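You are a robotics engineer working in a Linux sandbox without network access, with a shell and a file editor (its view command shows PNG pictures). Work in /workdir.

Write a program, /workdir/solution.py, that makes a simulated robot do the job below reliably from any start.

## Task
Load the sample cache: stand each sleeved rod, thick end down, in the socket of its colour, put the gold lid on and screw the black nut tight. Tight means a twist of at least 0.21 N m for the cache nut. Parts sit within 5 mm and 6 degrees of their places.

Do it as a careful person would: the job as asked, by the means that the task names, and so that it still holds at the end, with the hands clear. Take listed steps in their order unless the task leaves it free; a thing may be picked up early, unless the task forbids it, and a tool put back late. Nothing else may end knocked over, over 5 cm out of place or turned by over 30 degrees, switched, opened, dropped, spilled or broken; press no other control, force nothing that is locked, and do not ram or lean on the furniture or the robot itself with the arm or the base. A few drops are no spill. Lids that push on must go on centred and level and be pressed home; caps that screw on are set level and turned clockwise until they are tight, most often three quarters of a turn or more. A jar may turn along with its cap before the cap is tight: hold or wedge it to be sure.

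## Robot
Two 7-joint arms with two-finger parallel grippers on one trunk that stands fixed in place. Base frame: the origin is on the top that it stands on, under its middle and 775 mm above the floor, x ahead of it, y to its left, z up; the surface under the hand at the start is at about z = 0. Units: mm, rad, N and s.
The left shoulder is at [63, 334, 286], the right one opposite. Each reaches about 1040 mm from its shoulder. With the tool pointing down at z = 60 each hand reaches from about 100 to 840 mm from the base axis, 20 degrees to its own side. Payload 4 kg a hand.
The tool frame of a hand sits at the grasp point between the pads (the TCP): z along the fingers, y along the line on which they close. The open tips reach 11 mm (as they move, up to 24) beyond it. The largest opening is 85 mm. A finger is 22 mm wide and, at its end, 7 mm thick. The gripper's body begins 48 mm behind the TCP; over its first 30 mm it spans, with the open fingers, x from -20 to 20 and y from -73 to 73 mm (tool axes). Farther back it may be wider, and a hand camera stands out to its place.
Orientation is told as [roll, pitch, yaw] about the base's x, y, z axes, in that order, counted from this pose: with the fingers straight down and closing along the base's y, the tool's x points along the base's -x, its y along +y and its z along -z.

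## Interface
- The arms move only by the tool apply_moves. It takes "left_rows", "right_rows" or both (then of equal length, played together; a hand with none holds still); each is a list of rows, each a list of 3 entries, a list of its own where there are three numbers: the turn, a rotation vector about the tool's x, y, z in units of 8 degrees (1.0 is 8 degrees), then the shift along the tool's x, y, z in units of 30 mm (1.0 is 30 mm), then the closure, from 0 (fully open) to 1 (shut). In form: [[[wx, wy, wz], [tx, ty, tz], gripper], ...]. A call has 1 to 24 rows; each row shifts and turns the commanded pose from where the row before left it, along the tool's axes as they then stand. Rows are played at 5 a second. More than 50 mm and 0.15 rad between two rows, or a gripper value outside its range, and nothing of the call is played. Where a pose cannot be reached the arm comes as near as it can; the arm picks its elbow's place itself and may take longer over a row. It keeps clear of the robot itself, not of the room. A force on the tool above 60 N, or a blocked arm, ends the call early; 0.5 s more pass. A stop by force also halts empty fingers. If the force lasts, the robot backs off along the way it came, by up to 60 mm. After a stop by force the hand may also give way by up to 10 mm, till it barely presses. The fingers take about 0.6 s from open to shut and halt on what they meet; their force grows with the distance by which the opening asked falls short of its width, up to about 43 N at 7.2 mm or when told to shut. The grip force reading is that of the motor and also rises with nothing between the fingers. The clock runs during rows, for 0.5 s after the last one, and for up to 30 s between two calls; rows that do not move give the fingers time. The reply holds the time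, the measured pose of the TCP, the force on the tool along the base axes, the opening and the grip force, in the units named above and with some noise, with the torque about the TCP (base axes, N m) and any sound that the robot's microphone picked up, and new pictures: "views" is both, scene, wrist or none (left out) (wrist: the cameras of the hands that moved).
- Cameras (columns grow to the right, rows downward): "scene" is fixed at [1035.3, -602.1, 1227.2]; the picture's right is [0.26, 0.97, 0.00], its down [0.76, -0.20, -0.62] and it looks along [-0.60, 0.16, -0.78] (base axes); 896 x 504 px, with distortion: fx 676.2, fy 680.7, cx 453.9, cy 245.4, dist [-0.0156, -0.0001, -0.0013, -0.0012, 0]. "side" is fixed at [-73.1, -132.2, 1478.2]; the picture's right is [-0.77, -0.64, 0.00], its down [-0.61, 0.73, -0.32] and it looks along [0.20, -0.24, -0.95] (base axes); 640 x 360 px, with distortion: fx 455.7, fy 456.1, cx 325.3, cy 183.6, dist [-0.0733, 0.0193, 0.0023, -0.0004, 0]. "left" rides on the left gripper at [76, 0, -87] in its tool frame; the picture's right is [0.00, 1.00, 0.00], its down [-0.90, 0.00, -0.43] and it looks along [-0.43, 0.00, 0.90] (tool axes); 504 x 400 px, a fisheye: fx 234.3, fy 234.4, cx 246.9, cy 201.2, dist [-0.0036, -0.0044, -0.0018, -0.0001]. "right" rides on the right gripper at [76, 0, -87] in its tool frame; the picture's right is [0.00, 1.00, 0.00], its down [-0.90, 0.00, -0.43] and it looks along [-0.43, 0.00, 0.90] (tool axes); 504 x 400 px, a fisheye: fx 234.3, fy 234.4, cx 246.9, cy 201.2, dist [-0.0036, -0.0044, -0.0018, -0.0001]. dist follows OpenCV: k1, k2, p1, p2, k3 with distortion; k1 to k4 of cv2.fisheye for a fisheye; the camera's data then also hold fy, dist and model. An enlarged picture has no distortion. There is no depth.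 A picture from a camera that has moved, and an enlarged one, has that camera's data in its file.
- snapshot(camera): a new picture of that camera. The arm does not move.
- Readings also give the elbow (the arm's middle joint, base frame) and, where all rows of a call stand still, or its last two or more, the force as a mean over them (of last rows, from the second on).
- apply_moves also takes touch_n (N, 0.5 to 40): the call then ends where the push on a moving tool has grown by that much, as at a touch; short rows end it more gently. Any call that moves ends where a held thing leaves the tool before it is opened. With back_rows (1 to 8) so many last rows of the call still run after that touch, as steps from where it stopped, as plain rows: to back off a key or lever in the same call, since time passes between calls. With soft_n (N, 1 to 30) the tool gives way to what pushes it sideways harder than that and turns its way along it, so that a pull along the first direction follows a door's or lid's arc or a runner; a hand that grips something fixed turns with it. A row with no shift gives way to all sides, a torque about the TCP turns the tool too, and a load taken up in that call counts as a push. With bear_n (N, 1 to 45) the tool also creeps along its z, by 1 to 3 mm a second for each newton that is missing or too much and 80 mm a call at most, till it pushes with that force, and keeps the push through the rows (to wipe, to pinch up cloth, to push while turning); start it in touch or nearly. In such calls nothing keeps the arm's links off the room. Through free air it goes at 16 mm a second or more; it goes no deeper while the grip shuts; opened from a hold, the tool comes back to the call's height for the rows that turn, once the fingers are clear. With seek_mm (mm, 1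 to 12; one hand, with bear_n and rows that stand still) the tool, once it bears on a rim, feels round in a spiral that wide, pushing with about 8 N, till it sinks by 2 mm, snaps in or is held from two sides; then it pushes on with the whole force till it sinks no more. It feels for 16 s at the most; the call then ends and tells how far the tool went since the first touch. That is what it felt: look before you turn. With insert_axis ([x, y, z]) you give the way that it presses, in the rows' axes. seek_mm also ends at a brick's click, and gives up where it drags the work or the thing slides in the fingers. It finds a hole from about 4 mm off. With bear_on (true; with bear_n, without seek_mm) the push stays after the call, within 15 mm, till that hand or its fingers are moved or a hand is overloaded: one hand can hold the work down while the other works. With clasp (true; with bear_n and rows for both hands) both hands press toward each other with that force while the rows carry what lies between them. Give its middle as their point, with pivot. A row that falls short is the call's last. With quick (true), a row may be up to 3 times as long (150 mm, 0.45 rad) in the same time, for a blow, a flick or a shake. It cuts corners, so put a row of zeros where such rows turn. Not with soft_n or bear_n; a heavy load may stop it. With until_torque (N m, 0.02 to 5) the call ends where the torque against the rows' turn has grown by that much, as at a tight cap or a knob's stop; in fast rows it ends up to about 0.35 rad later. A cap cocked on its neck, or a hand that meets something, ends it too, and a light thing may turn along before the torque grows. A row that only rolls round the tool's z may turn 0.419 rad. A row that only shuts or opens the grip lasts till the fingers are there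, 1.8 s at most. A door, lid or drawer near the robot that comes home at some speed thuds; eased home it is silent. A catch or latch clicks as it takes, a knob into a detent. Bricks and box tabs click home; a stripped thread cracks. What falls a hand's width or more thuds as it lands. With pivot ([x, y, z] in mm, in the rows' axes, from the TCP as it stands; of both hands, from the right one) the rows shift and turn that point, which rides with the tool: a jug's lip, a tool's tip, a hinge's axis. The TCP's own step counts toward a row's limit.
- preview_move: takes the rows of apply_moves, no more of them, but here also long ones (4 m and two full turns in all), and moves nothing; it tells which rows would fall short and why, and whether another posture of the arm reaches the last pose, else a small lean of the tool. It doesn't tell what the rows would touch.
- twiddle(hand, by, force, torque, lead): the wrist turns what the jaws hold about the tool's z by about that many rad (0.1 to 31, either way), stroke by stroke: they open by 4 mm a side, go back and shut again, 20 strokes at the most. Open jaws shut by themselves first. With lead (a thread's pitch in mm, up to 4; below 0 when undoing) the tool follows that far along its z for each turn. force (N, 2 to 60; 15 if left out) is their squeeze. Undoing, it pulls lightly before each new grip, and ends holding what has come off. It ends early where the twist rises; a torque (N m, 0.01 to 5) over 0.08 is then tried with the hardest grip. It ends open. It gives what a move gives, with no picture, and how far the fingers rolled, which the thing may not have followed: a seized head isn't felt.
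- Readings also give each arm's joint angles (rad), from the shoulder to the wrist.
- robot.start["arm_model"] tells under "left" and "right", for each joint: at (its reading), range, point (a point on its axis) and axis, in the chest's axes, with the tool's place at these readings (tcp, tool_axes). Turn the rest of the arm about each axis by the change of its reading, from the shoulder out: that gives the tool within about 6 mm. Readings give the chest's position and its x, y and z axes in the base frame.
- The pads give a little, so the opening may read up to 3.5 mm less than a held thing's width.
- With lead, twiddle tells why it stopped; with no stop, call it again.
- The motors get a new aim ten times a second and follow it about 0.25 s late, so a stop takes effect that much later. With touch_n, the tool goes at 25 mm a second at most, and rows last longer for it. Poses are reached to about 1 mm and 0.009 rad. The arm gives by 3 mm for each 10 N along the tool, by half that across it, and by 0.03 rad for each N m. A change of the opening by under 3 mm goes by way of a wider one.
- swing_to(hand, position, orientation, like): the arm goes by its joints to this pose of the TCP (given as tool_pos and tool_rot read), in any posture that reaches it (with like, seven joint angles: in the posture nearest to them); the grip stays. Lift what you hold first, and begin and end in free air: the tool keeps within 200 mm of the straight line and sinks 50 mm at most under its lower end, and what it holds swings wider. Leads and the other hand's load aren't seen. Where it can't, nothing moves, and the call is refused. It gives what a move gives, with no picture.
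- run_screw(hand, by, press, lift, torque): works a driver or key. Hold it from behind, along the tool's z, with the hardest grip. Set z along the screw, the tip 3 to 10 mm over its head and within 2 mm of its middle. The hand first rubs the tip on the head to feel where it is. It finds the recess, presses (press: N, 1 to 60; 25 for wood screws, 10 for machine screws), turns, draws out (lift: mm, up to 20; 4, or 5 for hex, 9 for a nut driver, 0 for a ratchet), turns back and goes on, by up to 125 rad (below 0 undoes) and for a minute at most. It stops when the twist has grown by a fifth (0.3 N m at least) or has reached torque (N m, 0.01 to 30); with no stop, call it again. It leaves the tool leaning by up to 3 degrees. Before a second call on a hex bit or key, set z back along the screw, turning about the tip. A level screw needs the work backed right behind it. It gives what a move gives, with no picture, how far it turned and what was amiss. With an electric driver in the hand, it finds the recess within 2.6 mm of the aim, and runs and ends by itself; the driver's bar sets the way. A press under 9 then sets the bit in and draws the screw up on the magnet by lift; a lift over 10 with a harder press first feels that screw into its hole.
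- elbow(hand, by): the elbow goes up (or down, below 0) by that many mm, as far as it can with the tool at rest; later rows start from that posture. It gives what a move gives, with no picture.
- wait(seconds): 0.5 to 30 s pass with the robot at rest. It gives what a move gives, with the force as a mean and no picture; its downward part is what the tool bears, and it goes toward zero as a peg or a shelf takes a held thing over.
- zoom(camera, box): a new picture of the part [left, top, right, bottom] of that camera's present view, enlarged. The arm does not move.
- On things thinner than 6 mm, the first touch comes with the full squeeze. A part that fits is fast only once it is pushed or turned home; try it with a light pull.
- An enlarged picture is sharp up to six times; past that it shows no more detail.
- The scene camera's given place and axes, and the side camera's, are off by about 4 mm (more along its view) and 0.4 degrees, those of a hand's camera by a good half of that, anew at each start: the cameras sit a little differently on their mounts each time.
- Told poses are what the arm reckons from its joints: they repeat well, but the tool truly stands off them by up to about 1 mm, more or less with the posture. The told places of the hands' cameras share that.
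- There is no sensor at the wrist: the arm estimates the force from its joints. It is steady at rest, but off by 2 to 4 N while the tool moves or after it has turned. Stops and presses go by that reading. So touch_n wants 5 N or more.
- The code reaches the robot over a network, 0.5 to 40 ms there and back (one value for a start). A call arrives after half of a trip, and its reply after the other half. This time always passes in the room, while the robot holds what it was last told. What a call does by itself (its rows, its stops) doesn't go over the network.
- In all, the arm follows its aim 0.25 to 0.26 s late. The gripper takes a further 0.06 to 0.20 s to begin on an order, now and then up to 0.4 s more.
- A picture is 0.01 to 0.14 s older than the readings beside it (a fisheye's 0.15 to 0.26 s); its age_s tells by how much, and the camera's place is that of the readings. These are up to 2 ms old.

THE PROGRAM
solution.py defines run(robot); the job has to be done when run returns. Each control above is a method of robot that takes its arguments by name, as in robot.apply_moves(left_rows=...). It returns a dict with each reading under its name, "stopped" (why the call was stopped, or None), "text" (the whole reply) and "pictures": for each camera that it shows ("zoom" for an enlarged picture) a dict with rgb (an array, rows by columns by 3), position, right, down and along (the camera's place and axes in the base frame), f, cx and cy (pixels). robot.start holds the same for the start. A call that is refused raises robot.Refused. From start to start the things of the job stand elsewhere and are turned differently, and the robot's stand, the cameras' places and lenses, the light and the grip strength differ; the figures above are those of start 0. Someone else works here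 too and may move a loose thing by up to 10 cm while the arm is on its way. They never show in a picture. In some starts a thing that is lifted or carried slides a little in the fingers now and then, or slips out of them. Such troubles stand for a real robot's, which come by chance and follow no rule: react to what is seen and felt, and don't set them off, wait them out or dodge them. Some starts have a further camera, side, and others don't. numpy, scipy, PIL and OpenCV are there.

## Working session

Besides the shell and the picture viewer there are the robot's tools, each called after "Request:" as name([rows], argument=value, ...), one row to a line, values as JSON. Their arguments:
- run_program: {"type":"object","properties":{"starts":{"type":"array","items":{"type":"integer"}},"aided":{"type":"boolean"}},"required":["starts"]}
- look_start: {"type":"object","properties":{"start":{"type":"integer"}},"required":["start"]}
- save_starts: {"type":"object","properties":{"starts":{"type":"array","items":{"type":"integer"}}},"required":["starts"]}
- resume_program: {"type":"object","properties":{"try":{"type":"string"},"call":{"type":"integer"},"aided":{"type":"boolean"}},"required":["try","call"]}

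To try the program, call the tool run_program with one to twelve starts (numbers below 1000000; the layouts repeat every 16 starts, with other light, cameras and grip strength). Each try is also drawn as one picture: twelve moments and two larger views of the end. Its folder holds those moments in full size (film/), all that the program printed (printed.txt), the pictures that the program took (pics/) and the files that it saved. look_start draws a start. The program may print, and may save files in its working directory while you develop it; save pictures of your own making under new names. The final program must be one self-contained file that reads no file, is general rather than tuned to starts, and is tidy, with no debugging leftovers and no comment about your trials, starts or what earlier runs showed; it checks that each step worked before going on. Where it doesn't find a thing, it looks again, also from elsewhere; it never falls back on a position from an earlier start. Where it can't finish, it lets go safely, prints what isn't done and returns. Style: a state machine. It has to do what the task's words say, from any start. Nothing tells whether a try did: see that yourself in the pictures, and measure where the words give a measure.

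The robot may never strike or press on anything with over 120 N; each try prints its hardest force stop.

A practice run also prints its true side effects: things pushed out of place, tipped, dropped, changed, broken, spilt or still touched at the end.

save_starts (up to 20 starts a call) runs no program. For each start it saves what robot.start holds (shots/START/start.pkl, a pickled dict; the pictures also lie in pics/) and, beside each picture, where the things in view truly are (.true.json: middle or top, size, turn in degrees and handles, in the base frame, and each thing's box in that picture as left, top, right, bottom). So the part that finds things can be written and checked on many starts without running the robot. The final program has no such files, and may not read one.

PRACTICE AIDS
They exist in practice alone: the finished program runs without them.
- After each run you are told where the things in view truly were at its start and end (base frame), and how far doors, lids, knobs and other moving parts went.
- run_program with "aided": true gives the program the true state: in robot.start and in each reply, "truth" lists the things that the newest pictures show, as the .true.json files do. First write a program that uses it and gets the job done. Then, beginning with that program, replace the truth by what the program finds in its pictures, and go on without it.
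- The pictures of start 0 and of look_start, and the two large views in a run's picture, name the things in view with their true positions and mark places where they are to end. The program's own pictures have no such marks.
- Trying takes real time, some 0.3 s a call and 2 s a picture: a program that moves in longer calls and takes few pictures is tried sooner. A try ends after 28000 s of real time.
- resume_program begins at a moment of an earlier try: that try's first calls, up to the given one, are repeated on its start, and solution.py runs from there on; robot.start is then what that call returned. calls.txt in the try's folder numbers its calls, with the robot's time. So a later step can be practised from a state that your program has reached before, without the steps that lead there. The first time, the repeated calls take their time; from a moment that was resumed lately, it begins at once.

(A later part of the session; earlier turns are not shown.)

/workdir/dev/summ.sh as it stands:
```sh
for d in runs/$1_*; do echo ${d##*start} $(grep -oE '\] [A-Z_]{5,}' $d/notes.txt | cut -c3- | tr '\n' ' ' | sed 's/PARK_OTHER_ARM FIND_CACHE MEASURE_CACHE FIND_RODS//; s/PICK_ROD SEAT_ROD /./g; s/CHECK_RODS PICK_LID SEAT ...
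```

Request:
run_program(starts=[68,69,70,71,72,73,74,75,76,77,78,79])

```text
start 68: the program ran to its end; ended at 516 s after 226 calls; force stops 0; side effects: none; picture: runs/019_start68/film.png
truly, at the start (base frame, mm): sleeved rod middle [420.0, -236.0, 80.0], turned 177.0 degrees; sleeved rod middle [437.0, -293.0, 80.0], turned -133.0 degrees; sleeved rod middle [403.0, -178.0, 80.0], turned 127.0 degrees; sleeved rod middle [363.0, -253.0, 80.0], turned -23.0 degrees; sleeved rod middle [454.0, -351.0, 80.0], turned -83.0 degrees; sleeved rod middle [397.0, -368.0, 80.0], turned 77.0 degrees; cache lid middle [39.0, -815.0, 14.0], turned 3.0 degrees; cache nut middle [153.0, -840.0, 9.0], turned -144.0 degrees; weighing cup middle [480.0, -560.0, 40.0], turned -90.0 degrees; soil cup middle [620.0, -550.0, 48.0], turned -90.0 degrees; rod rack middle [400.0, -273.0, 21.0], turned -73.0 degrees; soil scoop middle [610.0, -350.0, 21.0], turned -90.0 degrees; jar lid middle [750.0, -280.0, 89.0], turned -102.0 degrees; jar lid middle [750.0, -470.0, 89.0], turned -86.0 degrees; bench scale middle [510.0, -730.0, 9.0], turned -90.0 degrees; soil tamper middle [240.0, -220.0, 68.0], turned -90.0 degrees
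truly, at the end (base frame, mm): sleeved rod middle [85.0, -685.0, 90.0], turned 63.0 degrees; sleeved rod middle [120.0, -665.0, 90.0], turned -170.0 degrees; sleeved rod middle [120.0, -625.0, 90.0], turned -50.0 degrees; sleeved rod middle [86.0, -604.0, 90.0], turned -131.0 degrees; sleeved rod middle [51.0, -624.0, 90.0], turned -111.0 degrees; sleeved rod middle [50.0, -664.0, 90.0], turned -68.0 degrees; cache lid middle [85.0, -645.0, 169.0], turned 26.0 degrees; cache nut middle [85.0, -645.0, 190.0], turned 144.0 degrees; sample cache middle [85.0, -645.0, 98.0], turned -91.0 degrees
truly, parts that move: bench scale tare button slides from 0 (shut) to 2 (open) mm: -0 at the start, -0 to -0 on the way, -0 at the end
The cache is loaded and shut.

start 69: the program ran to its end; ended at 503 s after 215 calls; force stops 0; side effects: none; picture: runs/019_start69/film.png
truly, at the start (base frame, mm): sleeved rod middle [478.0, -210.0, 80.0], turned 156.0 degrees; sleeved rod middle [474.0, -270.0, 80.0], turned -154.0 degrees; sleeved rod middle [482.0, -151.0, 80.0], turned 106.0 degrees; sleeved rod middle [418.0, -206.0, 80.0], turned -44.0 degrees; sleeved rod middle [470.0, -330.0, 80.0], turned -104.0 degrees; sleeved rod middle [410.0, -326.0, 80.0], turned 56.0 degrees; cache lid middle [33.0, -724.0, 14.0], turned -89.0 degrees; cache nut middle [148.0, -682.0, 9.0], turned -89.0 degrees; weighing cup middle [480.0, -460.0, 40.0], turned -90.0 degrees; soil cup middle [620.0, -450.0, 48.0], turned -90.0 degrees; bench scale middle [510.0, -630.0, 9.0], turned -90.0 degrees; rod rack middle [446.0, -238.0, 21.0], turned -94.0 degrees; bench scale tare button middle [424.0, -685.0, 19.0], slid to -0.0 (shut 0.0, open 2.0); soil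 tamper middle [240.0, -120.0, 68.0], turned -90.0 degrees; jar lid middle [758.0, -465.0, 89.0], turned -78.0 degrees; jar lid middle [750.0, -370.0, 89.0], turned -86.0 degrees
truly, at the end (base frame, mm): sleeved rod middle [85.0, -585.0, 90.0], turned 50.0 degrees; sleeved rod middle [120.0, -565.0, 90.0], turned 167.0 degrees; sleeved rod middle [119.0, -525.0, 90.0], turned -67.0 degrees; sleeved rod middle [85.0, -505.0, 90.0], turned -153.0 degrees; sleeved rod middle [51.0, -525.0, 90.0], turned -134.0 degrees; sleeved rod middle [50.0, -565.0, 90.0], turned -95.0 degrees; cache lid middle [85.0, -546.0, 169.0], turned -61.0 degrees; cache nut middle [85.0, -545.0, 190.0], turned -135.0 degrees; sample cache middle [85.0, -545.0, 98.0], turned -90.0 degrees; tote lid middle [901.0, 291.0, 123.0], turned -84.0 degrees
truly, parts that move: bench scale tare button slides from 0 (shut) to 2 (open) mm: -0 at the start, -0 to -0 on the way, -0 at the end
The cache is loaded and shut.

start 70: the program ran to its end; ended at 551 s after 387 calls; force stops 0; side effects: none; picture: runs/019_start70/film.png
truly, at the start (base frame, mm): sleeved rod middle [465.0, -319.0, 80.0], turned -177.0 degrees; sleeved rod middle [488.0, -374.0, 80.0], turned -127.0 degrees; sleeved rod middle [441.0, -263.0, 80.0], turned 133.0 degrees; sleeved rod middle [409.0, -342.0, 80.0], turned -17.0 degrees; sleeved rod middle [512.0, -429.0, 80.0], turned -77.0 degrees; sleeved rod middle [456.0, -453.0, 80.0], turned 83.0 degrees; cache lid middle [-10.0, -822.0, 14.0], turned 154.0 degrees; cache nut middle [102.0, -805.0, 9.0], turned 170.0 degrees; weighing cup middle [480.0, -560.0, 40.0], turned -90.0 degrees; rod rack middle [449.0, -358.0, 21.0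], turned -67.0 degrees; soil cup middle [620.0, -550.0, 48.0], turned -90.0 degrees; soil scoop middle [610.0, -350.0, 21.0], turned -90.0 degrees; soil tamper middle [240.0, -220.0, 68.0], turned -90.0 degrees; bench scale middle [510.0, -730.0, 9.0], turned -90.0 degrees; jar lid middle [750.0, -470.0, 89.0], turned -86.0 degrees; jar lid middle [758.0, -565.0, 89.0], turned -78.0 degrees
truly, at the end (base frame, mm): sleeved rod middle [85.0, -685.0, 90.0], turned 92.0 degrees; sleeved rod middle [119.0, -665.0, 90.0], turned -152.0 degrees; sleeved rod middle [119.0, -625.0, 90.0], turned -27.0 degrees; sleeved rod middle [85.0, -605.0, 90.0], turned -100.0 degrees; sleeved rod middle [50.0, -625.0, 90.0], turned -94.0 degrees; sleeved rod middle [50.0, -665.0, 90.0], turned -51.0 degrees; cache lid middle [86.0, -645.0, 169.0], turned -174.0 degrees; cache nut middle [85.0, -645.0, 198.0], turned 169.0 degrees; sample cache middle [85.0, -645.0, 98.0], turned -90.0 degrees
truly, parts that move: bench scale tare button slides from 0 (shut) to 2 (open) mm: -0 at the start, -0 to -0 on the way, -0 at the end
START_NUT was interrupted: the arm fell short of its aim
Giving up at PICK_NUT.
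Not done: the nut is not on; the nut is not tight.

start 71: the program ran to its end; ended at 518 s after 222 calls; force stops 0; side effects: none; picture: runs/019_start71/film.png
truly, at the start (base frame, mm): sleeved rod middle [462.0, -260.0, 80.0], turned 172.0 degrees; sleeved rod middle [475.0, -319.0, 80.0], turned -138.0 degrees; sleeved rod middle [450.0, -201.0, 80.0], turned 122.0 degrees; sleeved rod middle [404.0, -272.0, 80.0], turned -28.0 degrees; sleeved rod middle [487.0, -378.0, 80.0], turned -88.0 degrees; sleeved rod middle [428.0, -390.0, 80.0], turned 72.0 degrees; cache lid middle [25.0, -807.0, 14.0], turned 47.0 degrees; cache nut middle [151.0, -791.0, 9.0], turned 112.0 degrees; weighing cup middle [480.0, -560.0, 40.0], turned -90.0 degrees; bench scale middle [510.0, -730.0, 9.0], turned -90.0 degrees; soil cup middle [620.0, -550.0, 48.0], turned -90.0 degrees; bench scale tare button middle [424.0, -785.0, 19.0], slid to -0.0 (shut 0.0, open 2.0); rod rack middle [439.0, -296.0, 21.0], turned -78.0 degrees; soil tamper middle [240.0, -220.0, 68.0], turned -90.0 degrees; jar lid middle [758.0, -565.0, 89.0], turned -78.0 degrees; sample cache middle [85.0, -645.0, 98.0], turned -90.0 degrees
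truly, at the end (base frame, mm): sleeved rod middle [85.0, -685.0, 90.0], turned 72.0 degrees; sleeved rod middle [120.0, -665.0, 90.0], turned -170.0 degrees; sleeved rod middle [119.0, -625.0, 90.0], turned -50.0 degrees; sleeved rod middle [85.0, -605.0, 90.0], turned -131.0 degrees; sleeved rod middle [50.0, -625.0, 90.0], turned -112.0 degrees; sleeved rod middle [50.0, -665.0, 90.0], turned -69.0 degrees; cache lid middle [85.0, -646.0, 169.0], turned 71.0 degrees; cache nut middle [85.0, -645.0, 190.0], turned 63.0 degrees; sample cache middle [85.0, -645.0, 98.0], turned -90.0 degrees
truly, parts that move: bench scale tare button slides from 0 (shut) to 2 (open) mm: -0 at the start, -0 to -0 on the way, -0 at the end
The cache is loaded and shut.

start 72: the program ran to its end; ended at 500 s after 210 calls; force stops 0; side effects: none; picture: runs/019_start72/film.png
truly, at the start (base frame, mm): sleeved rod middle [492.0, -178.0, 80.0], turned 155.0 degrees; sleeved rod middle [487.0, -238.0, 80.0], turned -155.0 degrees; sleeved rod middle [497.0, -118.0, 80.0], turned 105.0 degrees; sleeved rod middle [432.0, -173.0, 80.0], turned -45.0 degrees; sleeved rod middle [482.0, -297.0, 80.0], turned -105.0 degrees; sleeved rod middle [422.0, -293.0, 80.0], turned 55.0 degrees; cache lid middle [33.0, -708.0, 14.0], turned -76.0 degrees; cache nut middle [140.0, -735.0, 9.0], turned -40.0 degrees; bench scale tare button middle [424.0, -685.0, 19.0], slid to -0.0 (shut 0.0, open 2.0); bench scale middle [510.0, -630.0, 9.0], turned -90.0 degrees; weighing cup middle [480.0, -460.0, 40.0], turned -90.0 degrees; soil tamper middle [240.0, -120.0, 68.0], turned -90.0 degrees; soil cup middle [620.0, -450.0, 48.0], turned -90.0 degrees; rod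 rack middle [459.0, -205.0, 21.0], turned -95.0 degrees; mixing spoon middle [700.0, -710.0, 7.0], turned -82.0 degrees; jar lid middle [758.0, -465.0, 89.0], turned -78.0 degrees
truly, at the end (base frame, mm): sleeved rod middle [85.0, -585.0, 90.0], turned 46.0 degrees; sleeved rod middle [119.0, -565.0, 90.0], turned 163.0 degrees; sleeved rod middle [119.0, -525.0, 90.0], turned -71.0 degrees; sleeved rod middle [85.0, -505.0, 90.0], turned -155.0 degrees; sleeved rod middle [50.0, -525.0, 90.0], turned -144.0 degrees; sleeved rod middle [50.0, -565.0, 90.0], turned -100.0 degrees; cache lid middle [85.0, -545.0, 169.0], turned -61.0 degrees; cache nut middle [85.0, -545.0, 190.0], turned -72.0 degrees; sample cache middle [85.0, -545.0, 98.0], turned -90.0 degrees; tote lid middle [901.0, 291.0, 123.0], turned -84.0 degrees; tote lid middle [902.0, 297.0, 110.0], turned -84.0 degrees
truly, parts that move: bench scale tare button slides from 0 (shut) to 2 (open) mm: -0 at the start, -0 to -0 on the way, -0 at the end
The cache is loaded and shut.

start 73: the program ran to its end; ended at 503 s after 218 calls; force stops 0; side effects: none; picture: runs/019_start73/film.png
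truly, at the start (base frame, mm): sleeved rod middle [457.0, -249.0, 80.0], turned 167.0 degrees; sleeved rod middle [464.0, -308.0, 80.0], turned -143.0 degrees; sleeved rod middle [450.0, -189.0, 80.0], turned 117.0 degrees; sleeved rod middle [398.0, -256.0, 80.0], turned -33.0 degrees; sleeved rod middle [471.0, -368.0, 80.0], turned -93.0 degrees; sleeved rod middle [411.0, -375.0, 80.0], turned 67.0 degrees; cache lid middle [-13.0, -829.0, 14.0], turned 78.0 degrees; cache nut middle [115.0, -786.0, 9.0], turned 37.0 degrees; weighing cup middle [480.0, -560.0, 40.0], turned -90.0 degrees; rod rack middle [431.0, -282.0, 21.0], turned -83.0 degrees; soil cup middle [620.0, -550.0, 48.0], turned -90.0 degrees; soil scoop middle [610.0, -350.0, 21.0], turned -90.0 degrees; bench scale middle [510.0, -730.0, 9.0], turned -90.0 degrees; jar lid middle [750.0, -470.0, 89.0], turned -86.0 degrees; soil tamper middle [240.0, -220.0, 68.0], turned -90.0 degrees; jar lid middle [758.0, -565.0, 89.0], turned -78.0 degrees
truly, at the end (base frame, mm): sleeved rod middle [85.0, -685.0, 90.0], turned 65.0 degrees; sleeved rod middle [120.0, -665.0, 90.0], turned -176.0 degrees; sleeved rod middle [120.0, -625.0, 90.0], turned -53.0 degrees; sleeved rod middle [85.0, -605.0, 90.0], turned -136.0 degrees; sleeved rod middle [50.0, -625.0, 90.0], turned -118.0 degrees; sleeved rod middle [50.0, -665.0, 90.0], turned -76.0 degrees; cache lid middle [85.0, -645.0, 169.0], turned 117.0 degrees; cache nut middle [85.0, -645.0, 190.0], turned 4.0 degrees; sample cache middle [85.0, -645.0, 98.0], turned -90.0 degrees
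truly, parts that move: bench scale tare button slides from 0 (shut) to 2 (open) mm: -0 at the start, -0 to -0 on the way, -0 at the end
The cache is loaded and shut.

start 74: the program ran to its end; ended at 490 s after 205 calls; force stops 0; side effects: none; picture: runs/019_start74/film.png
truly, at the start (base frame, mm): sleeved rod middle [484.0, -250.0, 80.0], turned 172.0 degrees; sleeved rod middle [496.0, -308.0, 80.0], turned -138.0 degrees; sleeved rod middle [472.0, -191.0, 80.0], turned 122.0 degrees; sleeved rod middle [425.0, -262.0, 80.0], turned -28.0 degrees; sleeved rod middle [508.0, -367.0, 80.0], turned -88.0 degrees; sleeved rod middle [449.0, -379.0, 80.0], turned 72.0 degrees; cache lid middle [29.0, -809.0, 14.0], turned 175.0 degrees; cache nut middle [151.0, -803.0, 9.0], turned 59.0 degrees; weighing cup middle [480.0, -560.0, 40.0], turned -90.0 degrees; bench scale middle [510.0, -730.0, 9.0], turned -90.0 degrees; bench scale tare button middle [424.0, -785.0, 19.0], slid to -0.0 (shut 0.0, open 2.0); soil cup middle [620.0, -550.0, 48.0], turned -90.0 degrees; jar lid middle [758.0, -565.0, 89.0], turned -78.0 degrees; jar lid middle [750.0, -470.0, 89.0], turned -86.0 degrees; sample jar middle [758.0, -565.0, 47.0], turned -78.0 degrees; gravel cup middle [760.0, -680.0, 45.0], turned -90.0 degrees
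truly, at the end (base frame, mm): sleeved rod middle [85.0, -685.0, 90.0], turned 71.0 degrees; sleeved rod middle [120.0, -665.0, 90.0], turned -171.0 degrees; sleeved rod middle [120.0, -626.0, 90.0], turned -47.0 degrees; sleeved rod middle [85.0, -605.0, 90.0], turned -129.0 degrees; sleeved rod middle [51.0, -625.0, 90.0], turned -114.0 degrees; sleeved rod middle [50.0, -665.0, 90.0], turned -71.0 degrees; cache lid middle [84.0, -645.0, 169.0], turned -153.0 degrees; cache nut middle [85.0, -645.0, 190.0], turned 11.0 degrees; sample cache middle [85.0, -645.0, 98.0], turned -90.0 degrees
truly, parts that move: bench scale tare button slides from 0 (shut) to 2 (open) mm: -0 at the start, -0 to -0 on the way, -0 at the end
The cache is loaded and shut.

start 75: the program ran to its end; ended at 521 s after 230 calls; force stops 0; side effects: none; picture: runs/019_start75/film.png
truly, at the start (base frame, mm): sleeved rod middle [470.0, -330.0, 80.0], turned 167.0 degrees; sleeved rod middle [478.0, -390.0, 80.0], turned -143.0 degrees; sleeved rod middle [463.0, -271.0, 80.0], turned 117.0 degrees; sleeved rod middle [411.0, -338.0, 80.0], turned -33.0 degrees; sleeved rod middle [485.0, -450.0, 80.0], turned -93.0 degrees; sleeved rod middle [426.0, -457.0, 80.0], turned 67.0 degrees; cache lid middle [-13.0, -847.0, 14.0], turned 9.0 degrees; cache nut middle [146.0, -817.0, 9.0], turned -50.0 degrees; weighing cup middle [480.0, -560.0, 40.0], turned -90.0 degrees; rod rack middle [444.0, -364.0, 21.0], turned -83.0 degrees; soil cup middle [620.0, -550.0, 48.0], turned -90.0 degrees; jar lid middle [750.0, -280.0, 89.0], turned -102.0 degrees; sample jar middle [750.0, -280.0, 47.0], turned -102.0 degrees; bench scale middle [510.0, -730.0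, 9.0], turned -90.0 degrees; soil scoop middle [610.0, -350.0, 21.0], turned -90.0 degrees; soil tamper middle [240.0, -220.0, 68.0], turned -90.0 degrees
truly, at the end (base frame, mm): sleeved rod middle [84.0, -685.0, 90.0], turned 77.0 degrees; sleeved rod middle [120.0, -665.0, 90.0], turned -165.0 degrees; sleeved rod middle [119.0, -625.0, 90.0], turned -42.0 degrees; sleeved rod middle [85.0, -605.0, 90.0], turned -122.0 degrees; sleeved rod middle [50.0, -625.0, 90.0], turned -107.0 degrees; sleeved rod middle [50.0, -664.0, 90.0], turned -64.0 degrees; cache lid middle [85.0, -646.0, 169.0], turned 28.0 degrees; cache nut middle [85.0, -645.0, 190.0], turned -95.0 degrees; sample cache middle [85.0, -645.0, 98.0], turned -90.0 degrees
truly, parts that move: bench scale tare button slides from 0 (shut) to 2 (open) mm: -0 at the start, -0 to -0 on the way, -0 at the end
The cache is loaded and shut.

start 76: the program ran to its end; ended at 491 s after 212 calls; force stops 0; side effects: none; picture: runs/019_start76/film.png
truly, at the start (base frame, mm): sleeved rod middle [495.0, -329.0, 80.0], turned 146.0 degrees; sleeved rod middle [481.0, -387.0, 80.0], turned -164.0 degrees; sleeved rod middle [510.0, -271.0, 80.0], turned 96.0 degrees; sleeved rod middle [437.0, -315.0, 80.0], turned -54.0 degrees; sleeved rod middle [467.0, -446.0, 80.0], turned -114.0 degrees; sleeved rod middle [408.0, -431.0, 80.0], turned 46.0 degrees; cache lid middle [2.0, -797.0, 14.0], turned -8.0 degrees; cache nut middle [148.0, -792.0, 9.0], turned -44.0 degrees; weighing cup middle [480.0, -560.0, 40.0], turned -90.0 degrees; rod rack middle [459.0, -351.0, 21.0], turned -104.0 degrees; soil cup middle [620.0, -550.0, 48.0], turned -90.0 degrees; bench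 scale middle [510.0, -730.0, 9.0], turned -90.0 degrees; soil tamper middle [240.0, -220.0, 68.0], turned -90.0 degrees; bench scale tare button middle [424.0, -785.0, 19.0], slid to -0.0 (shut 0.0, open 2.0)
truly, at the end (base frame, mm): sleeved rod middle [85.0, -685.0, 90.0], turned 56.0 degrees; sleeved rod middle [119.0, -665.0, 90.0], turned 174.0 degrees; sleeved rod middle [120.0, -625.0, 90.0], turned -61.0 degrees; sleeved rod middle [85.0, -605.0, 90.0], turned -146.0 degrees; sleeved rod middle [51.0, -625.0, 90.0], turned -128.0 degrees; sleeved rod middle [51.0, -665.0, 90.0], turned -88.0 degrees; cache lid middle [85.0, -646.0, 169.0], turned 27.0 degrees; cache nut middle [85.0, -645.0, 190.0], turned -91.0 degrees; sample cache middle [85.0, -645.0, 98.0], turned -90.0 degrees
truly, parts that move: bench scale tare button slides from 0 (shut) to 2 (open) mm: -0 at the start, -0 to -0 on the way, -0 at the end
The cache is loaded and shut.

start 77: the program ran to its end; ended at 490 s after 210 calls; force stops 0; side effects: none; picture: runs/019_start77/film.png
truly, at the start (base frame, mm): sleeved rod middle [448.0, -291.0, 80.0], turned -178.0 degrees; sleeved rod middle [471.0, -346.0, 80.0], turned -128.0 degrees; sleeved rod middle [426.0, -235.0, 80.0], turned 132.0 degrees; sleeved rod middle [393.0, -313.0, 80.0], turned -18.0 degrees; sleeved rod middle [493.0, -402.0, 80.0], turned -78.0 degrees; sleeved rod middle [437.0, -424.0, 80.0], turned 82.0 degrees; cache lid middle [19.0, -800.0, 14.0], turned -109.0 degrees; cache nut middle [159.0, -801.0, 9.0], turned 157.0 degrees; weighing cup middle [480.0, -560.0, 40.0], turned -90.0 degrees; rod rack middle [432.0, -330.0, 21.0], turned -68.0 degrees; soil cup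 middle [620.0, -550.0, 48.0], turned -90.0 degrees; soil tamper middle [240.0, -220.0, 68.0], turned -90.0 degrees; bench scale middle [510.0, -730.0, 9.0], turned -90.0 degrees; soil scoop middle [610.0, -350.0, 21.0], turned -90.0 degrees; bench scale tare button middle [424.0, -785.0, 19.0], slid to -0.0 (shut 0.0, open 2.0); jar lid middle [750.0, -280.0, 89.0], turned -102.0 degrees
truly, at the end (base frame, mm): sleeved rod middle [86.0, -685.0, 90.0], turned 86.0 degrees; sleeved rod middle [119.0, -664.0, 90.0], turned -155.0 degrees; sleeved rod middle [119.0, -624.0, 90.0], turned -33.0 degrees; sleeved rod middle [85.0, -605.0, 90.0], turned -110.0 degrees; sleeved rod middle [51.0, -625.0, 90.0], turned -98.0 degrees; sleeved rod middle [51.0, -665.0, 90.0], turned -53.0 degrees; cache lid middle [84.0, -645.0, 169.0], turned -82.0 degrees; cache nut middle [85.0, -645.0, 190.0], turned 108.0 degrees; sample cache middle [85.0, -645.0, 98.0], turned -90.0 degrees
truly, parts that move: bench scale tare button slides from 0 (shut) to 2 (open) mm: -0 at the start, -0 to -0 on the way, -0 at the end
The cache is loaded and shut.

start 78: the program ran to its end; ended at 504 s after 218 calls; force stops 0; side effects: none; picture: runs/019_start78/film.png
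truly, at the start (base frame, mm): sleeved rod middle [500.0, -337.0, 80.0], turned 151.0 degrees; sleeved rod middle [491.0, -396.0, 80.0], turned -159.0 degrees; sleeved rod middle [510.0, -278.0, 80.0], turned 101.0 degrees; sleeved rod middle [441.0, -327.0, 80.0], turned -49.0 degrees; sleeved rod middle [482.0, -455.0, 80.0], turned -109.0 degrees; sleeved rod middle [422.0, -446.0, 80.0], turned 51.0 degrees; cache lid middle [10.0, -835.0, 14.0], turned -49.0 degrees; cache nut middle [158.0, -773.0, 9.0], turned 39.0 degrees; weighing cup middle [480.0, -560.0, 40.0], turned -90.0 degrees; rod rack middle [466.0, -362.0, 21.0], turned -99.0 degrees; soil cup middle [620.0, -550.0, 48.0], turned -90.0 degrees; jar lid middle [750.0, -280.0, 89.0], turned -102.0 degrees; soil scoop middle [610.0, -350.0, 21.0], turned -90.0 degrees; jar lid middle [750.0, -470.0, 89.0], turned -86.0 degrees; sample jar middle [750.0, -280.0, 47.0], turned -102.0 degrees; jar lid middle [758.0, -565.0, 89.0], turned -78.0 degrees
truly, at the end (base frame, mm): sleeved rod middle [84.0, -685.0, 90.0], turned 62.0 degrees; sleeved rod middle [119.0, -665.0, 90.0], turned 180.0 degrees; sleeved rod middle [120.0, -625.0, 90.0], turned -56.0 degrees; sleeved rod middle [85.0, -605.0, 90.0], turned -137.0 degrees; sleeved rod middle [50.0, -625.0, 90.0], turned -123.0 degrees; sleeved rod middle [50.0, -665.0, 90.0], turned -84.0 degrees; cache lid middle [84.0, -645.0, 169.0], turned -46.0 degrees; cache nut middle [85.0, -645.0, 190.0], turned -14.0 degrees; sample cache middle [85.0, -645.0, 98.0], turned -90.0 degrees
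truly, parts that move: bench scale tare button slides from 0 (shut) to 2 (open) mm: -0 at the start, -0 to -0 on the way, -0 at the end
The cache is loaded and shut.

start 79: the program ran to its end; ended at 499 s after 215 calls; force stops 0; side effects: none; picture: runs/019_start79/film.png
truly, at the start (base frame, mm): sleeved rod middle [438.0, -222.0, 80.0], turned 178.0 degrees; sleeved rod middle [457.0, -279.0, 80.0], turned -132.0 degrees; sleeved rod middle [419.0, -165.0, 80.0], turned 128.0 degrees; sleeved rod middle [381.0, -241.0, 80.0], turned -22.0 degrees; sleeved rod middle [476.0, -336.0, 80.0], turned -82.0 degrees; sleeved rod middle [419.0, -355.0, 80.0], turned 78.0 degrees; cache lid middle [3.0, -835.0, 14.0], turned 159.0 degrees; cache nut middle [144.0, -783.0, 9.0], turned 55.0 degrees; weighing cup middle [480.0, -560.0, 40.0], turned -90.0 degrees; soil cup middle [620.0, -550.0, 48.0], turned -90.0 degrees; bench scale middle [510.0, -730.0, 9.0], turned -90.0 degrees; jar lid middle [750.0, -470.0, 89.0], turned -86.0 degrees; jar lid middle [758.0, -565.0, 89.0], turned -78.0 degrees; soil scoop middle [610.0, -350.0, 21.0], turned -90.0 degrees; bench scale tare button middle [424.0, -785.0, 19.0], slid to -0.0 (shut 0.0, open 2.0); rod rack middle [419.0, -260.0, 21.0], turned -72.0 degrees
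truly, at the end (base frame, mm): sleeved rod middle [85.0, -685.0, 90.0], turned 72.0 degrees; sleeved rod middle [119.0, -665.0, 90.0], turned -169.0 degrees; sleeved rod middle [119.0, -625.0, 90.0], turned -46.0 degrees; sleeved rod middle [85.0, -605.0, 90.0], turned -127.0 degrees; sleeved rod middle [51.0, -625.0, 90.0], turned -111.0 degrees; sleeved rod middle [50.0, -665.0, 90.0], turned -68.0 degrees; cache lid middle [84.0, -645.0, 169.0], turned -174.0 degrees; cache nut middle [85.0, -645.0, 190.0], turned 9.0 degrees; sample cache middle [85.0, -645.0, 98.0], turned -90.0 degrees
truly, parts that move: bench scale tare button slides from 0 (shut) to 2 (open) mm: -0 at the start, -0 to -0 on the way, -0 at the end
The cache is loaded and shut.
```

```bash
cd /workdir && bash dev/summ.sh 019 | cut -c1-220; grep -A16 "START_NUT" runs/019_start70/notes.txt | cut -c1-160; n=$(grep START_NUT runs/019_start70/notes.txt | head -1 | tr -d '[' | cut -d' ' -f1); awk -v n=$n '$1>n && $1<=n+16' runs/019_start70/trace.txt | cut -c1-330
```

```text
68 ......L PICK_NUT N | lows 8 seek 0 | 154.44 190.26 190.02 182.43 | 37.6 TTF 4
69 ......L N | lows 8 seek 0 | 154.52 190.57 190.65 182.75 | 37.9 TTT 3 5
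70 ......L PICK_NUT START_NUT BACK_OFF PICK_NUT PICK_NUT PICK_NUT PICK_NUT PICK_NUT WITHDRAW | lows 10 seek 1 | 154.78 | 0
71 ......L PICK_NUT START_NUT CHECK_STUD TIGHTEN_NUT TIGHTEN_NUT WITHDRAW | lows 8 seek 0 | 155.2 189.89 190.35 182.94 182.58 182.21 | 38.3 TFTTT 3 8
72 ......L N | lows 8 seek 0 | 155.37 189.97 190.27 182.8 | 37.9 TTT 3 4
73 ......L N | lows 8 seek 0 | 154.47 190.08 190.32 182.51 | 37.6 TTF 3
74 ......L N | lows 8 seek 0 | 156.15 190.04 190.67 182.99 | 38.1 TTT 9 4
75 ......CHECK_RODS PICK_LID PICK_LID SEAT_LID CHECK_STUD N | lows 8 seek 0 | 154.98 190.19 190.29 182.92 | 37.6 TTT 4 3
76 ......L N | lows 8 seek 0 | 153.81 189.46 189.2 181.94 | 37.6 TTT 3 3
77 ......L N | lows 8 seek 0 | 154.76 190.1 189.93 182.81 | 38.1 TTT 4 5
78 ......CHECK_RODS PICK_LID PICK_LID SEAT_LID CHECK_STUD N | lows 8 seek 0 | 155.72 190.4 189.76 182.13 | 38.1 TTT 3 7
79 ......L N | lows 8 seek 0 | 154.4 190.03 190.35 182.55 | 38.1 TTF 3
[189 284s] START_NUT 
[191 288s]     find_rings (0.99, [  85.29 -645.21    0.  ])
[191 288s]     find_stud [  85.35 -645.19  195.  ]
[192 288s]     fit_hold (0.79, [ 0.71 -0.05  8.17 -0.    0.  ])
[197 295s]     lower True [  85.6 -645.8  220. ] foot [  85.64 -645.72  194.83]
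[198 295s]     fit_hold (0.85, [ 0.57 -0.06  8.37 -0.    0.01])
[199 297s]     lower True [  85.5 -645.7  219.8] foot [  85.54 -645.62  194.43]
[200 297s]     fit_hold (0.84, [ 0.56 -0.07  8.38 -0.    0.01])
[201 314s]    > apply_moves SEEK [84.9, -645.0, 215.1] [-0.31, -0.33, -0.02] 31.0 the right tool went since the first touch: [-0.6, 0.8, -4.5]
[202 314s]     fit_hold (0.83, [ 0.26 -0.1   8.55 -0.    0.01])
[204 317s] BACK_OFF 
[205 319s] PICK_NUT 
[216 332s]     find_rings (0.42, [ 531.29 -128.95    0.  ])
[218 334s]     find_rings (0.59, [ 305.09 -125.15    0.  ])
[223 341s]     find_rings (0.45, [ 531.34 -128.97    0.  ])
[225 343s]     find_rings (0.59, [ 304.94 -124.97    0.  ])
[230 350s]     find_rings (0.48, [ 531.5  -129.31    0.  ])
190 apply_moves {'right_rows': 15} 288.1 [77.2, -570.4, 260.3] [0.0, 0.0, 1.66] F [1.4, -0.7, 0.7] T [0.18, 0.04, -0.02] w 31.0 43.9 q [-1.477, -0.103, 0.026, 2.117, 0.002, 1.129, 0.019] 
193 apply_moves {'right_rows': 6} 290.0 [84.5, -645.6, 232.4] [-0.002, -0.005, 1.651] F [0.3, -2.2, -1.3] T [0.27, 0.07, -0.08] w 31.0 43.5 q [-1.454, 0.115, 0.051, 1.997, -0.01, 1.035, 0.019] 
194 apply_moves {'right_rows': 3} 291.1 [85.7, -645.6, 232.2] [-0.002, -0.005, 1.651] F [0.3, -1.3, -0.1] T [0.11, -0.03, 0.06] w 31.0 43.6 q [-1.452, 0.115, 0.051, 1.997, -0.009, 1.035, 0.016] 
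195 apply_moves {'right_rows': 3} 292.2 [84.5, -644.6, 232.0] [-0.002, -0.005, 1.651] F [-0.4, 0.4, -0.4] T [-0.18, -0.28, -0.09] w 31.0 44.1 q [-1.454, 0.113, 0.051, 2.0, -0.009, 1.033, 0.017] 
196 apply_moves {'right_rows': 3} 293.3 [85.5, -645.6, 231.8] [-0.002, -0.005, 1.651] F [0.6, 0.1, 0.0] T [-0.16, -0.08, -0.03] w 31.0 43.8 q [-1.452, 0.115, 0.051, 1.997, -0.01, 1.035, 0.016] 
197 apply_moves {'right_rows': 7, 'touch_n': 7.0} 295.0 [85.6, -645.8, 220.0] [-0.002, -0.005, 1.651] F [0.2, -1.7, 0.9] T [0.55, 0.14, 0.08] w 31.0 43.6 q [-1.529, 0.136, -0.037, 2.019, 0.003, 0.993, 0.0] stopped in row 6 (right hand): the force on the tool changed by as much as was asked; the commanded pose now lies on the row
199 apply_moves {'right_rows': 7, 'touch_n': 12} 296.6 [85.5, -645.7, 219.8] [-0.002, -0.005, 1.651] F [0.1, -0.1, 0.4] T [-0.02, 0.05, -0.16] w 31.0 44.3 q [-1.527, 0.136, -0.033, 2.019, 0.002, 0.993, 0.002] stopped in row 5 (right hand): the force on the tool changed by as much as was asked; the commanded pose now lies on the 
201 apply_moves {'right_rows': 3, 'bear_n': 10, 'seek_mm': 4, 'insert_axis': [0.004999979166692708, 0.0019999736667356827, 0.9999855000517082]} 313.8 [84.9, -645.0, 215.1] [0.0, -0.005, 1.644] F [3.9, -1.8, 7.3] T [-0.31, -0.33, -0.02] w 31.0 43.6 q [-1.496, 0.14, 0.0, 2.032, 0.0, 0.976, -0.002] the right tool went since the fir
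203 apply_moves {'right_rows': 1} 315.5 [85.0, -645.0, 215.1] [0.002, -0.007, 1.644] F [-1.4, 0.9, -0.3] T [-0.39, -0.3, -0.07] w 51.5 0.1 q [-1.494, 0.14, 0.0, 2.032, 0.002, 0.976, -0.003] 
204 apply_moves {'right_rows': 6} 317.2 [82.3, -642.4, 243.2] [0.002, -0.007, 1.644] F [-0.2, 0.8, -0.9] T [-0.16, -0.09, -0.16] w 51.5 0.1 q [-1.494, 0.094, 0.009, 1.981, 0.002, 1.072, 0.005] 
205 apply_moves {'right_rows': 5} 318.7 [82.3, -642.0, 260.2] [0.002, -0.006, 1.644] F [-0.1, 1.3, -0.8] T [-0.09, -0.05, -0.28] w 51.5 0.1 q [-1.491, 0.073, 0.012, 1.943, 0.0, 1.131, 0.005] 
```

```bash
cd /workdir && cat build.sh && wc -l src/* && cat src/c_hand.py
```

```text
#!/bin/bash
cd /workdir; (cat src/a_head.py src/b_vision.py; echo; cat src/c_hand.py src/d_job.py; for f in "$@"; do cat dev/$f.py; done) > solution.py; python3 -c "import ast;ast.parse(open('solution.py').read())"; wc -l solution.py
   82 src/a_head.py
  400 src/b_vision.py
  195 src/c_hand.py
  427 src/d_job.py
 1104 total
# ---------------------------------------------------------------- the arm

class Blocked(Exception):
    """A move through what should be free air was stopped or fell short."""


class Hand:
    """One arm with its gripper and camera."""

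    def __init__(self, robot, side):
        self.robot, self.side = robot, side
        self.reply = robot.start
        self.lens = robot.start["pictures"][side]
        model = robot.start["arm_model"][side]
        self.shoulder = np.add(robot.start["chest position"], model["point"][0])
        self.wrist_sense = -np.sign(np.dot(model["axis"][6], model["tool_axes"][2]))
        self.mount = np.zeros(6)
        self.closure = 0.0
        self.aim = (self.position, self.axes)

    def reading(self, name):
        return np.array(self.reply[f"{self.side}_{name}"], dtype=float)

    @property
    def position(self):
        return self.reading("tool_pos")

    @property
    def axes(self):
        return Rotation.from_euler("xyz", self.reading("tool_rot")).as_matrix() @ FINGERS_DOWN

    @property
    def opening(self):
        return float(self.reading("grip_width"))

    def bearing(self, point):
        return np.arctan2(point[1] - self.shoulder[1], point[0] - self.shoulder[0])

    def easy_yaw(self, point):
        """The yaw that has the wrist in the middle of its range there."""
        return self.bearing(point) + np.pi

    def twist(self, point, axes):
        """How far the wrist is from the middle of its range in this pose."""
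        return wrap(yaw_of(axes) - self.easy_yaw(point))

    def take(self, reply, trust):
        """Keep a reply, and draw the reckoned commanded pose toward the measured one."""
        self.reply = reply
        trust = 1.0 if reply["stopped"] or not self.is_at(*self.aim) else trust
        position, axes = self.aim
        self.aim = (position + trust * (self.position - position),
                    axes @ turn(trust * turn_between(axes, self.axes)))
        return reply["stopped"]

    def is_at(self, position, axes):
        return (np.linalg.norm(self.position - position) < 5
                and np.linalg.norm(turn_between(axes, self.axes)) < 0.06)

    def play(self, poses, **options):
        """Play one row for each pose; gives the reason if the arm was stopped."""
        for first in range(0, len(poses), ROWS_PER_CALL):
            rows = []
            for position, axes in poses[first:first + ROWS_PER_CALL]:
                before, frame = self.aim
                spin = turn_between(frame, axes) / ROW_TURN
                shift = frame.T @ (position - before) / ROW_SHIFT
                rows.append([spin.tolist(), shift.tolist(), self.closure])
                self.aim = (position, axes)
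            reply = self.robot.apply_moves(**{f"{self.side}_rows": rows}, **options)
            if self.take(reply, 0.5 if first + ROWS_PER_CALL >= len(poses) else 0.0):
                return reply["stopped"]
        return None

    def line(self, start, end, step):
        """Poses along a straight line, turning the way round that the wrist allows."""
        (p0, axes0), (p1, axes1) = start, end
        sweep = wrap(yaw_of(axes1) - yaw_of(axes0))
        if abs(sweep) > 0.05:
            wrist = self.wrist_sense * self.reading("joint angles")[6]
            rough = self.twist(*end) - wrist + wrap(self.bearing(p1) - self.bearing(p0))
            sweep = rough + wrap(sweep - rough)
        lean = turn_between(turn(UP * sweep) @ axes0, axes1)
        count = int(max(np.linalg.norm(p1 - p0) / step,
                        (abs(sweep) + np.linalg.norm(lean)) / 0.14)) + 1
        return [(p0 + s * (p1 - p0), turn(UP * s * sweep) @ axes0 @ turn(s * lean))
                for s in np.arange(1, count + 1) / count]

    def move(self, *waypoints, step=40.0, rest=3):
        """Go through (position, axes) waypoints in free air and come to rest."""
        poses = []
        for waypoint in waypoints:
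            poses += self.line(poses[-1] if poses else self.aim, waypoint, step)
        stopped = self.play(poses + poses[-1:] * rest)
        if stopped or not self.is_at(*poses[-1]):
            raise Blocked(stopped or "the arm fell short of its aim")

    def travel(self, position, axes, height):
        """Go to a pose by way of this height."""
        here, frame = self.aim
        route = [(at_height(here, height), frame)] if here[2] < height - 3 else []
        if position[2] < height - 3:
            route.append((at_height(position, height), axes))
        self.move(*route, (position, axes))

    def swing(self, position, axes):
        """Go by the joints to a pose high over the table, ending with the elbow up."""
        if self.position[2] < position[2] - 5:
            self.rise(position[2])
        angles = Rotation.from_matrix(axes @ FINGERS_DOWN).as_euler("xyz")
        posture = [float(self.bearing(position)), *ELBOW_UP]
        reply = self.robot.swing_to(hand=self.side, position=position.tolist(),
                                    orientation=angles.tolist(), like=posture)
        if self.take(reply, 1.0):
            raise Blocked(reply["stopped"])

    def settle(self, place, point=(0.0, 0.0, 0.0)):
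        """Trim the pose till a point that is given in the tool's axes is at this place."""
        for _ in range(3):
            miss = place - self.position - self.axes @ point
            if np.linalg.norm(miss[:2]) < 0.5:
                break
            self.move((self.aim[0] + 0.8 * miss, self.aim[1]), rest=2)

    def lower(self, height, force=7.0, step=4.0):
        """Go straight down to a height or a touch; tells whether it touched."""
        end = self.aim[0] - UP * (self.position[2] - height)
        return bool(self.play(self.line(self.aim, (end, self.aim[1]), step), touch_n=force))

    def descend(self, height, force=7.0):
        """Go gently down to a height where nothing should be in the way."""
        if self.lower(height, force, 5.0):
            raise Blocked("the hand met something on its way down")

    def feel_in(self):
        """Bear down and feel round for the hole."""
        self.play([self.aim] * 3, bear_n=10, seek_mm=4, insert_axis=(-UP @ self.axes).tolist())
        self.take(self.reply, 1.0)

    def rest(self):
        self.play([self.aim] * 2)

    def rise(self, height, step=40.0):
        self.move((at_height(self.aim[0], height), self.aim[1]), step=step)

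    def grip(self, opening):
        self.set_opening(opening)
        self.play([self.aim])

    def set_opening(self, opening):
        """The opening that the fingers take during the next rows."""
        self.closure = max(0.0, 1.0 - opening / FULL_OPENING)

    def screw(self, most, pitch, torque):
        """Turn what is between the jaws clockwise; tells whether the twist rose to the torque."""
        for _ in range(8):
            reply = self.robot.twiddle(hand=self.side, by=min(most, 25.0), force=15,
                                       torque=torque, lead=pitch)
            most -= reply["fingers rolled"]
            if self.take(reply, 1.0) or most < 0.5:
                break
        return "torque" in (reply["stopped"] or "")

    def wrench(self, most, torque):
        """A short clockwise turn with the hardest grip; tells whether it met the torque."""
        self.grip(0)
        position, axes = self.aim
        poses = [(position, axes @ turn([0, 0, angle])) for angle in np.arange(0, most, 0.015)]
        return "torque" in (self.play(poses[1:], until_torque=torque) or "")

    def lift_elbow(self):
        """Bring the elbow back over the arm if it has wandered sideways."""
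        across = level(self.bearing(self.position) + np.pi / 2)
        if abs((self.reading("elbow") - self.shoulder) @ across) > 130:
            self.take(self.robot.elbow(hand=self.side, by=300), 1.0)

    def camera_over(self, point, yaw, height, offset=0.0):
        """The pose at this height with the camera offset beyond the point's vertical."""
        axes = pointing_down(yaw)
        return at_height(point, height) + axes[:, 0] * (offset - CAMERA_PLACE[0]), axes

    def look(self, points, margin):
        """An enlarged picture of these points and margin around them."""
        corners = np.atleast_2d(points)[:, None] + margin * level(np.arange(12) * np.pi / 6)
        local = ((corners.reshape(-1, 3) - self.position) @ self.axes - CAMERA_PLACE) @ CAMERA_AXES
        off_axis = np.arctan2(np.linalg.norm(local[:, :2], axis=1), local[:, 2])
        pixels = [self.lens["cx"], self.lens["cy"]] \
            + self.lens["f"] * off_axis[:, None] * unit(local[:, :2])
        size = np.array(self.lens["rgb"].shape[1::-1])
        low = np.clip(pixels.min(axis=0), 0, size - 24)
        high = np.clip(pixels.max(axis=0), low + 24, size)
        reply = self.robot.zoom(camera=self.side, box=[int(v) for v in (*low, *high)])
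        return HandView(reply["pictures"]["zoom"], self.position, self.mount)
```

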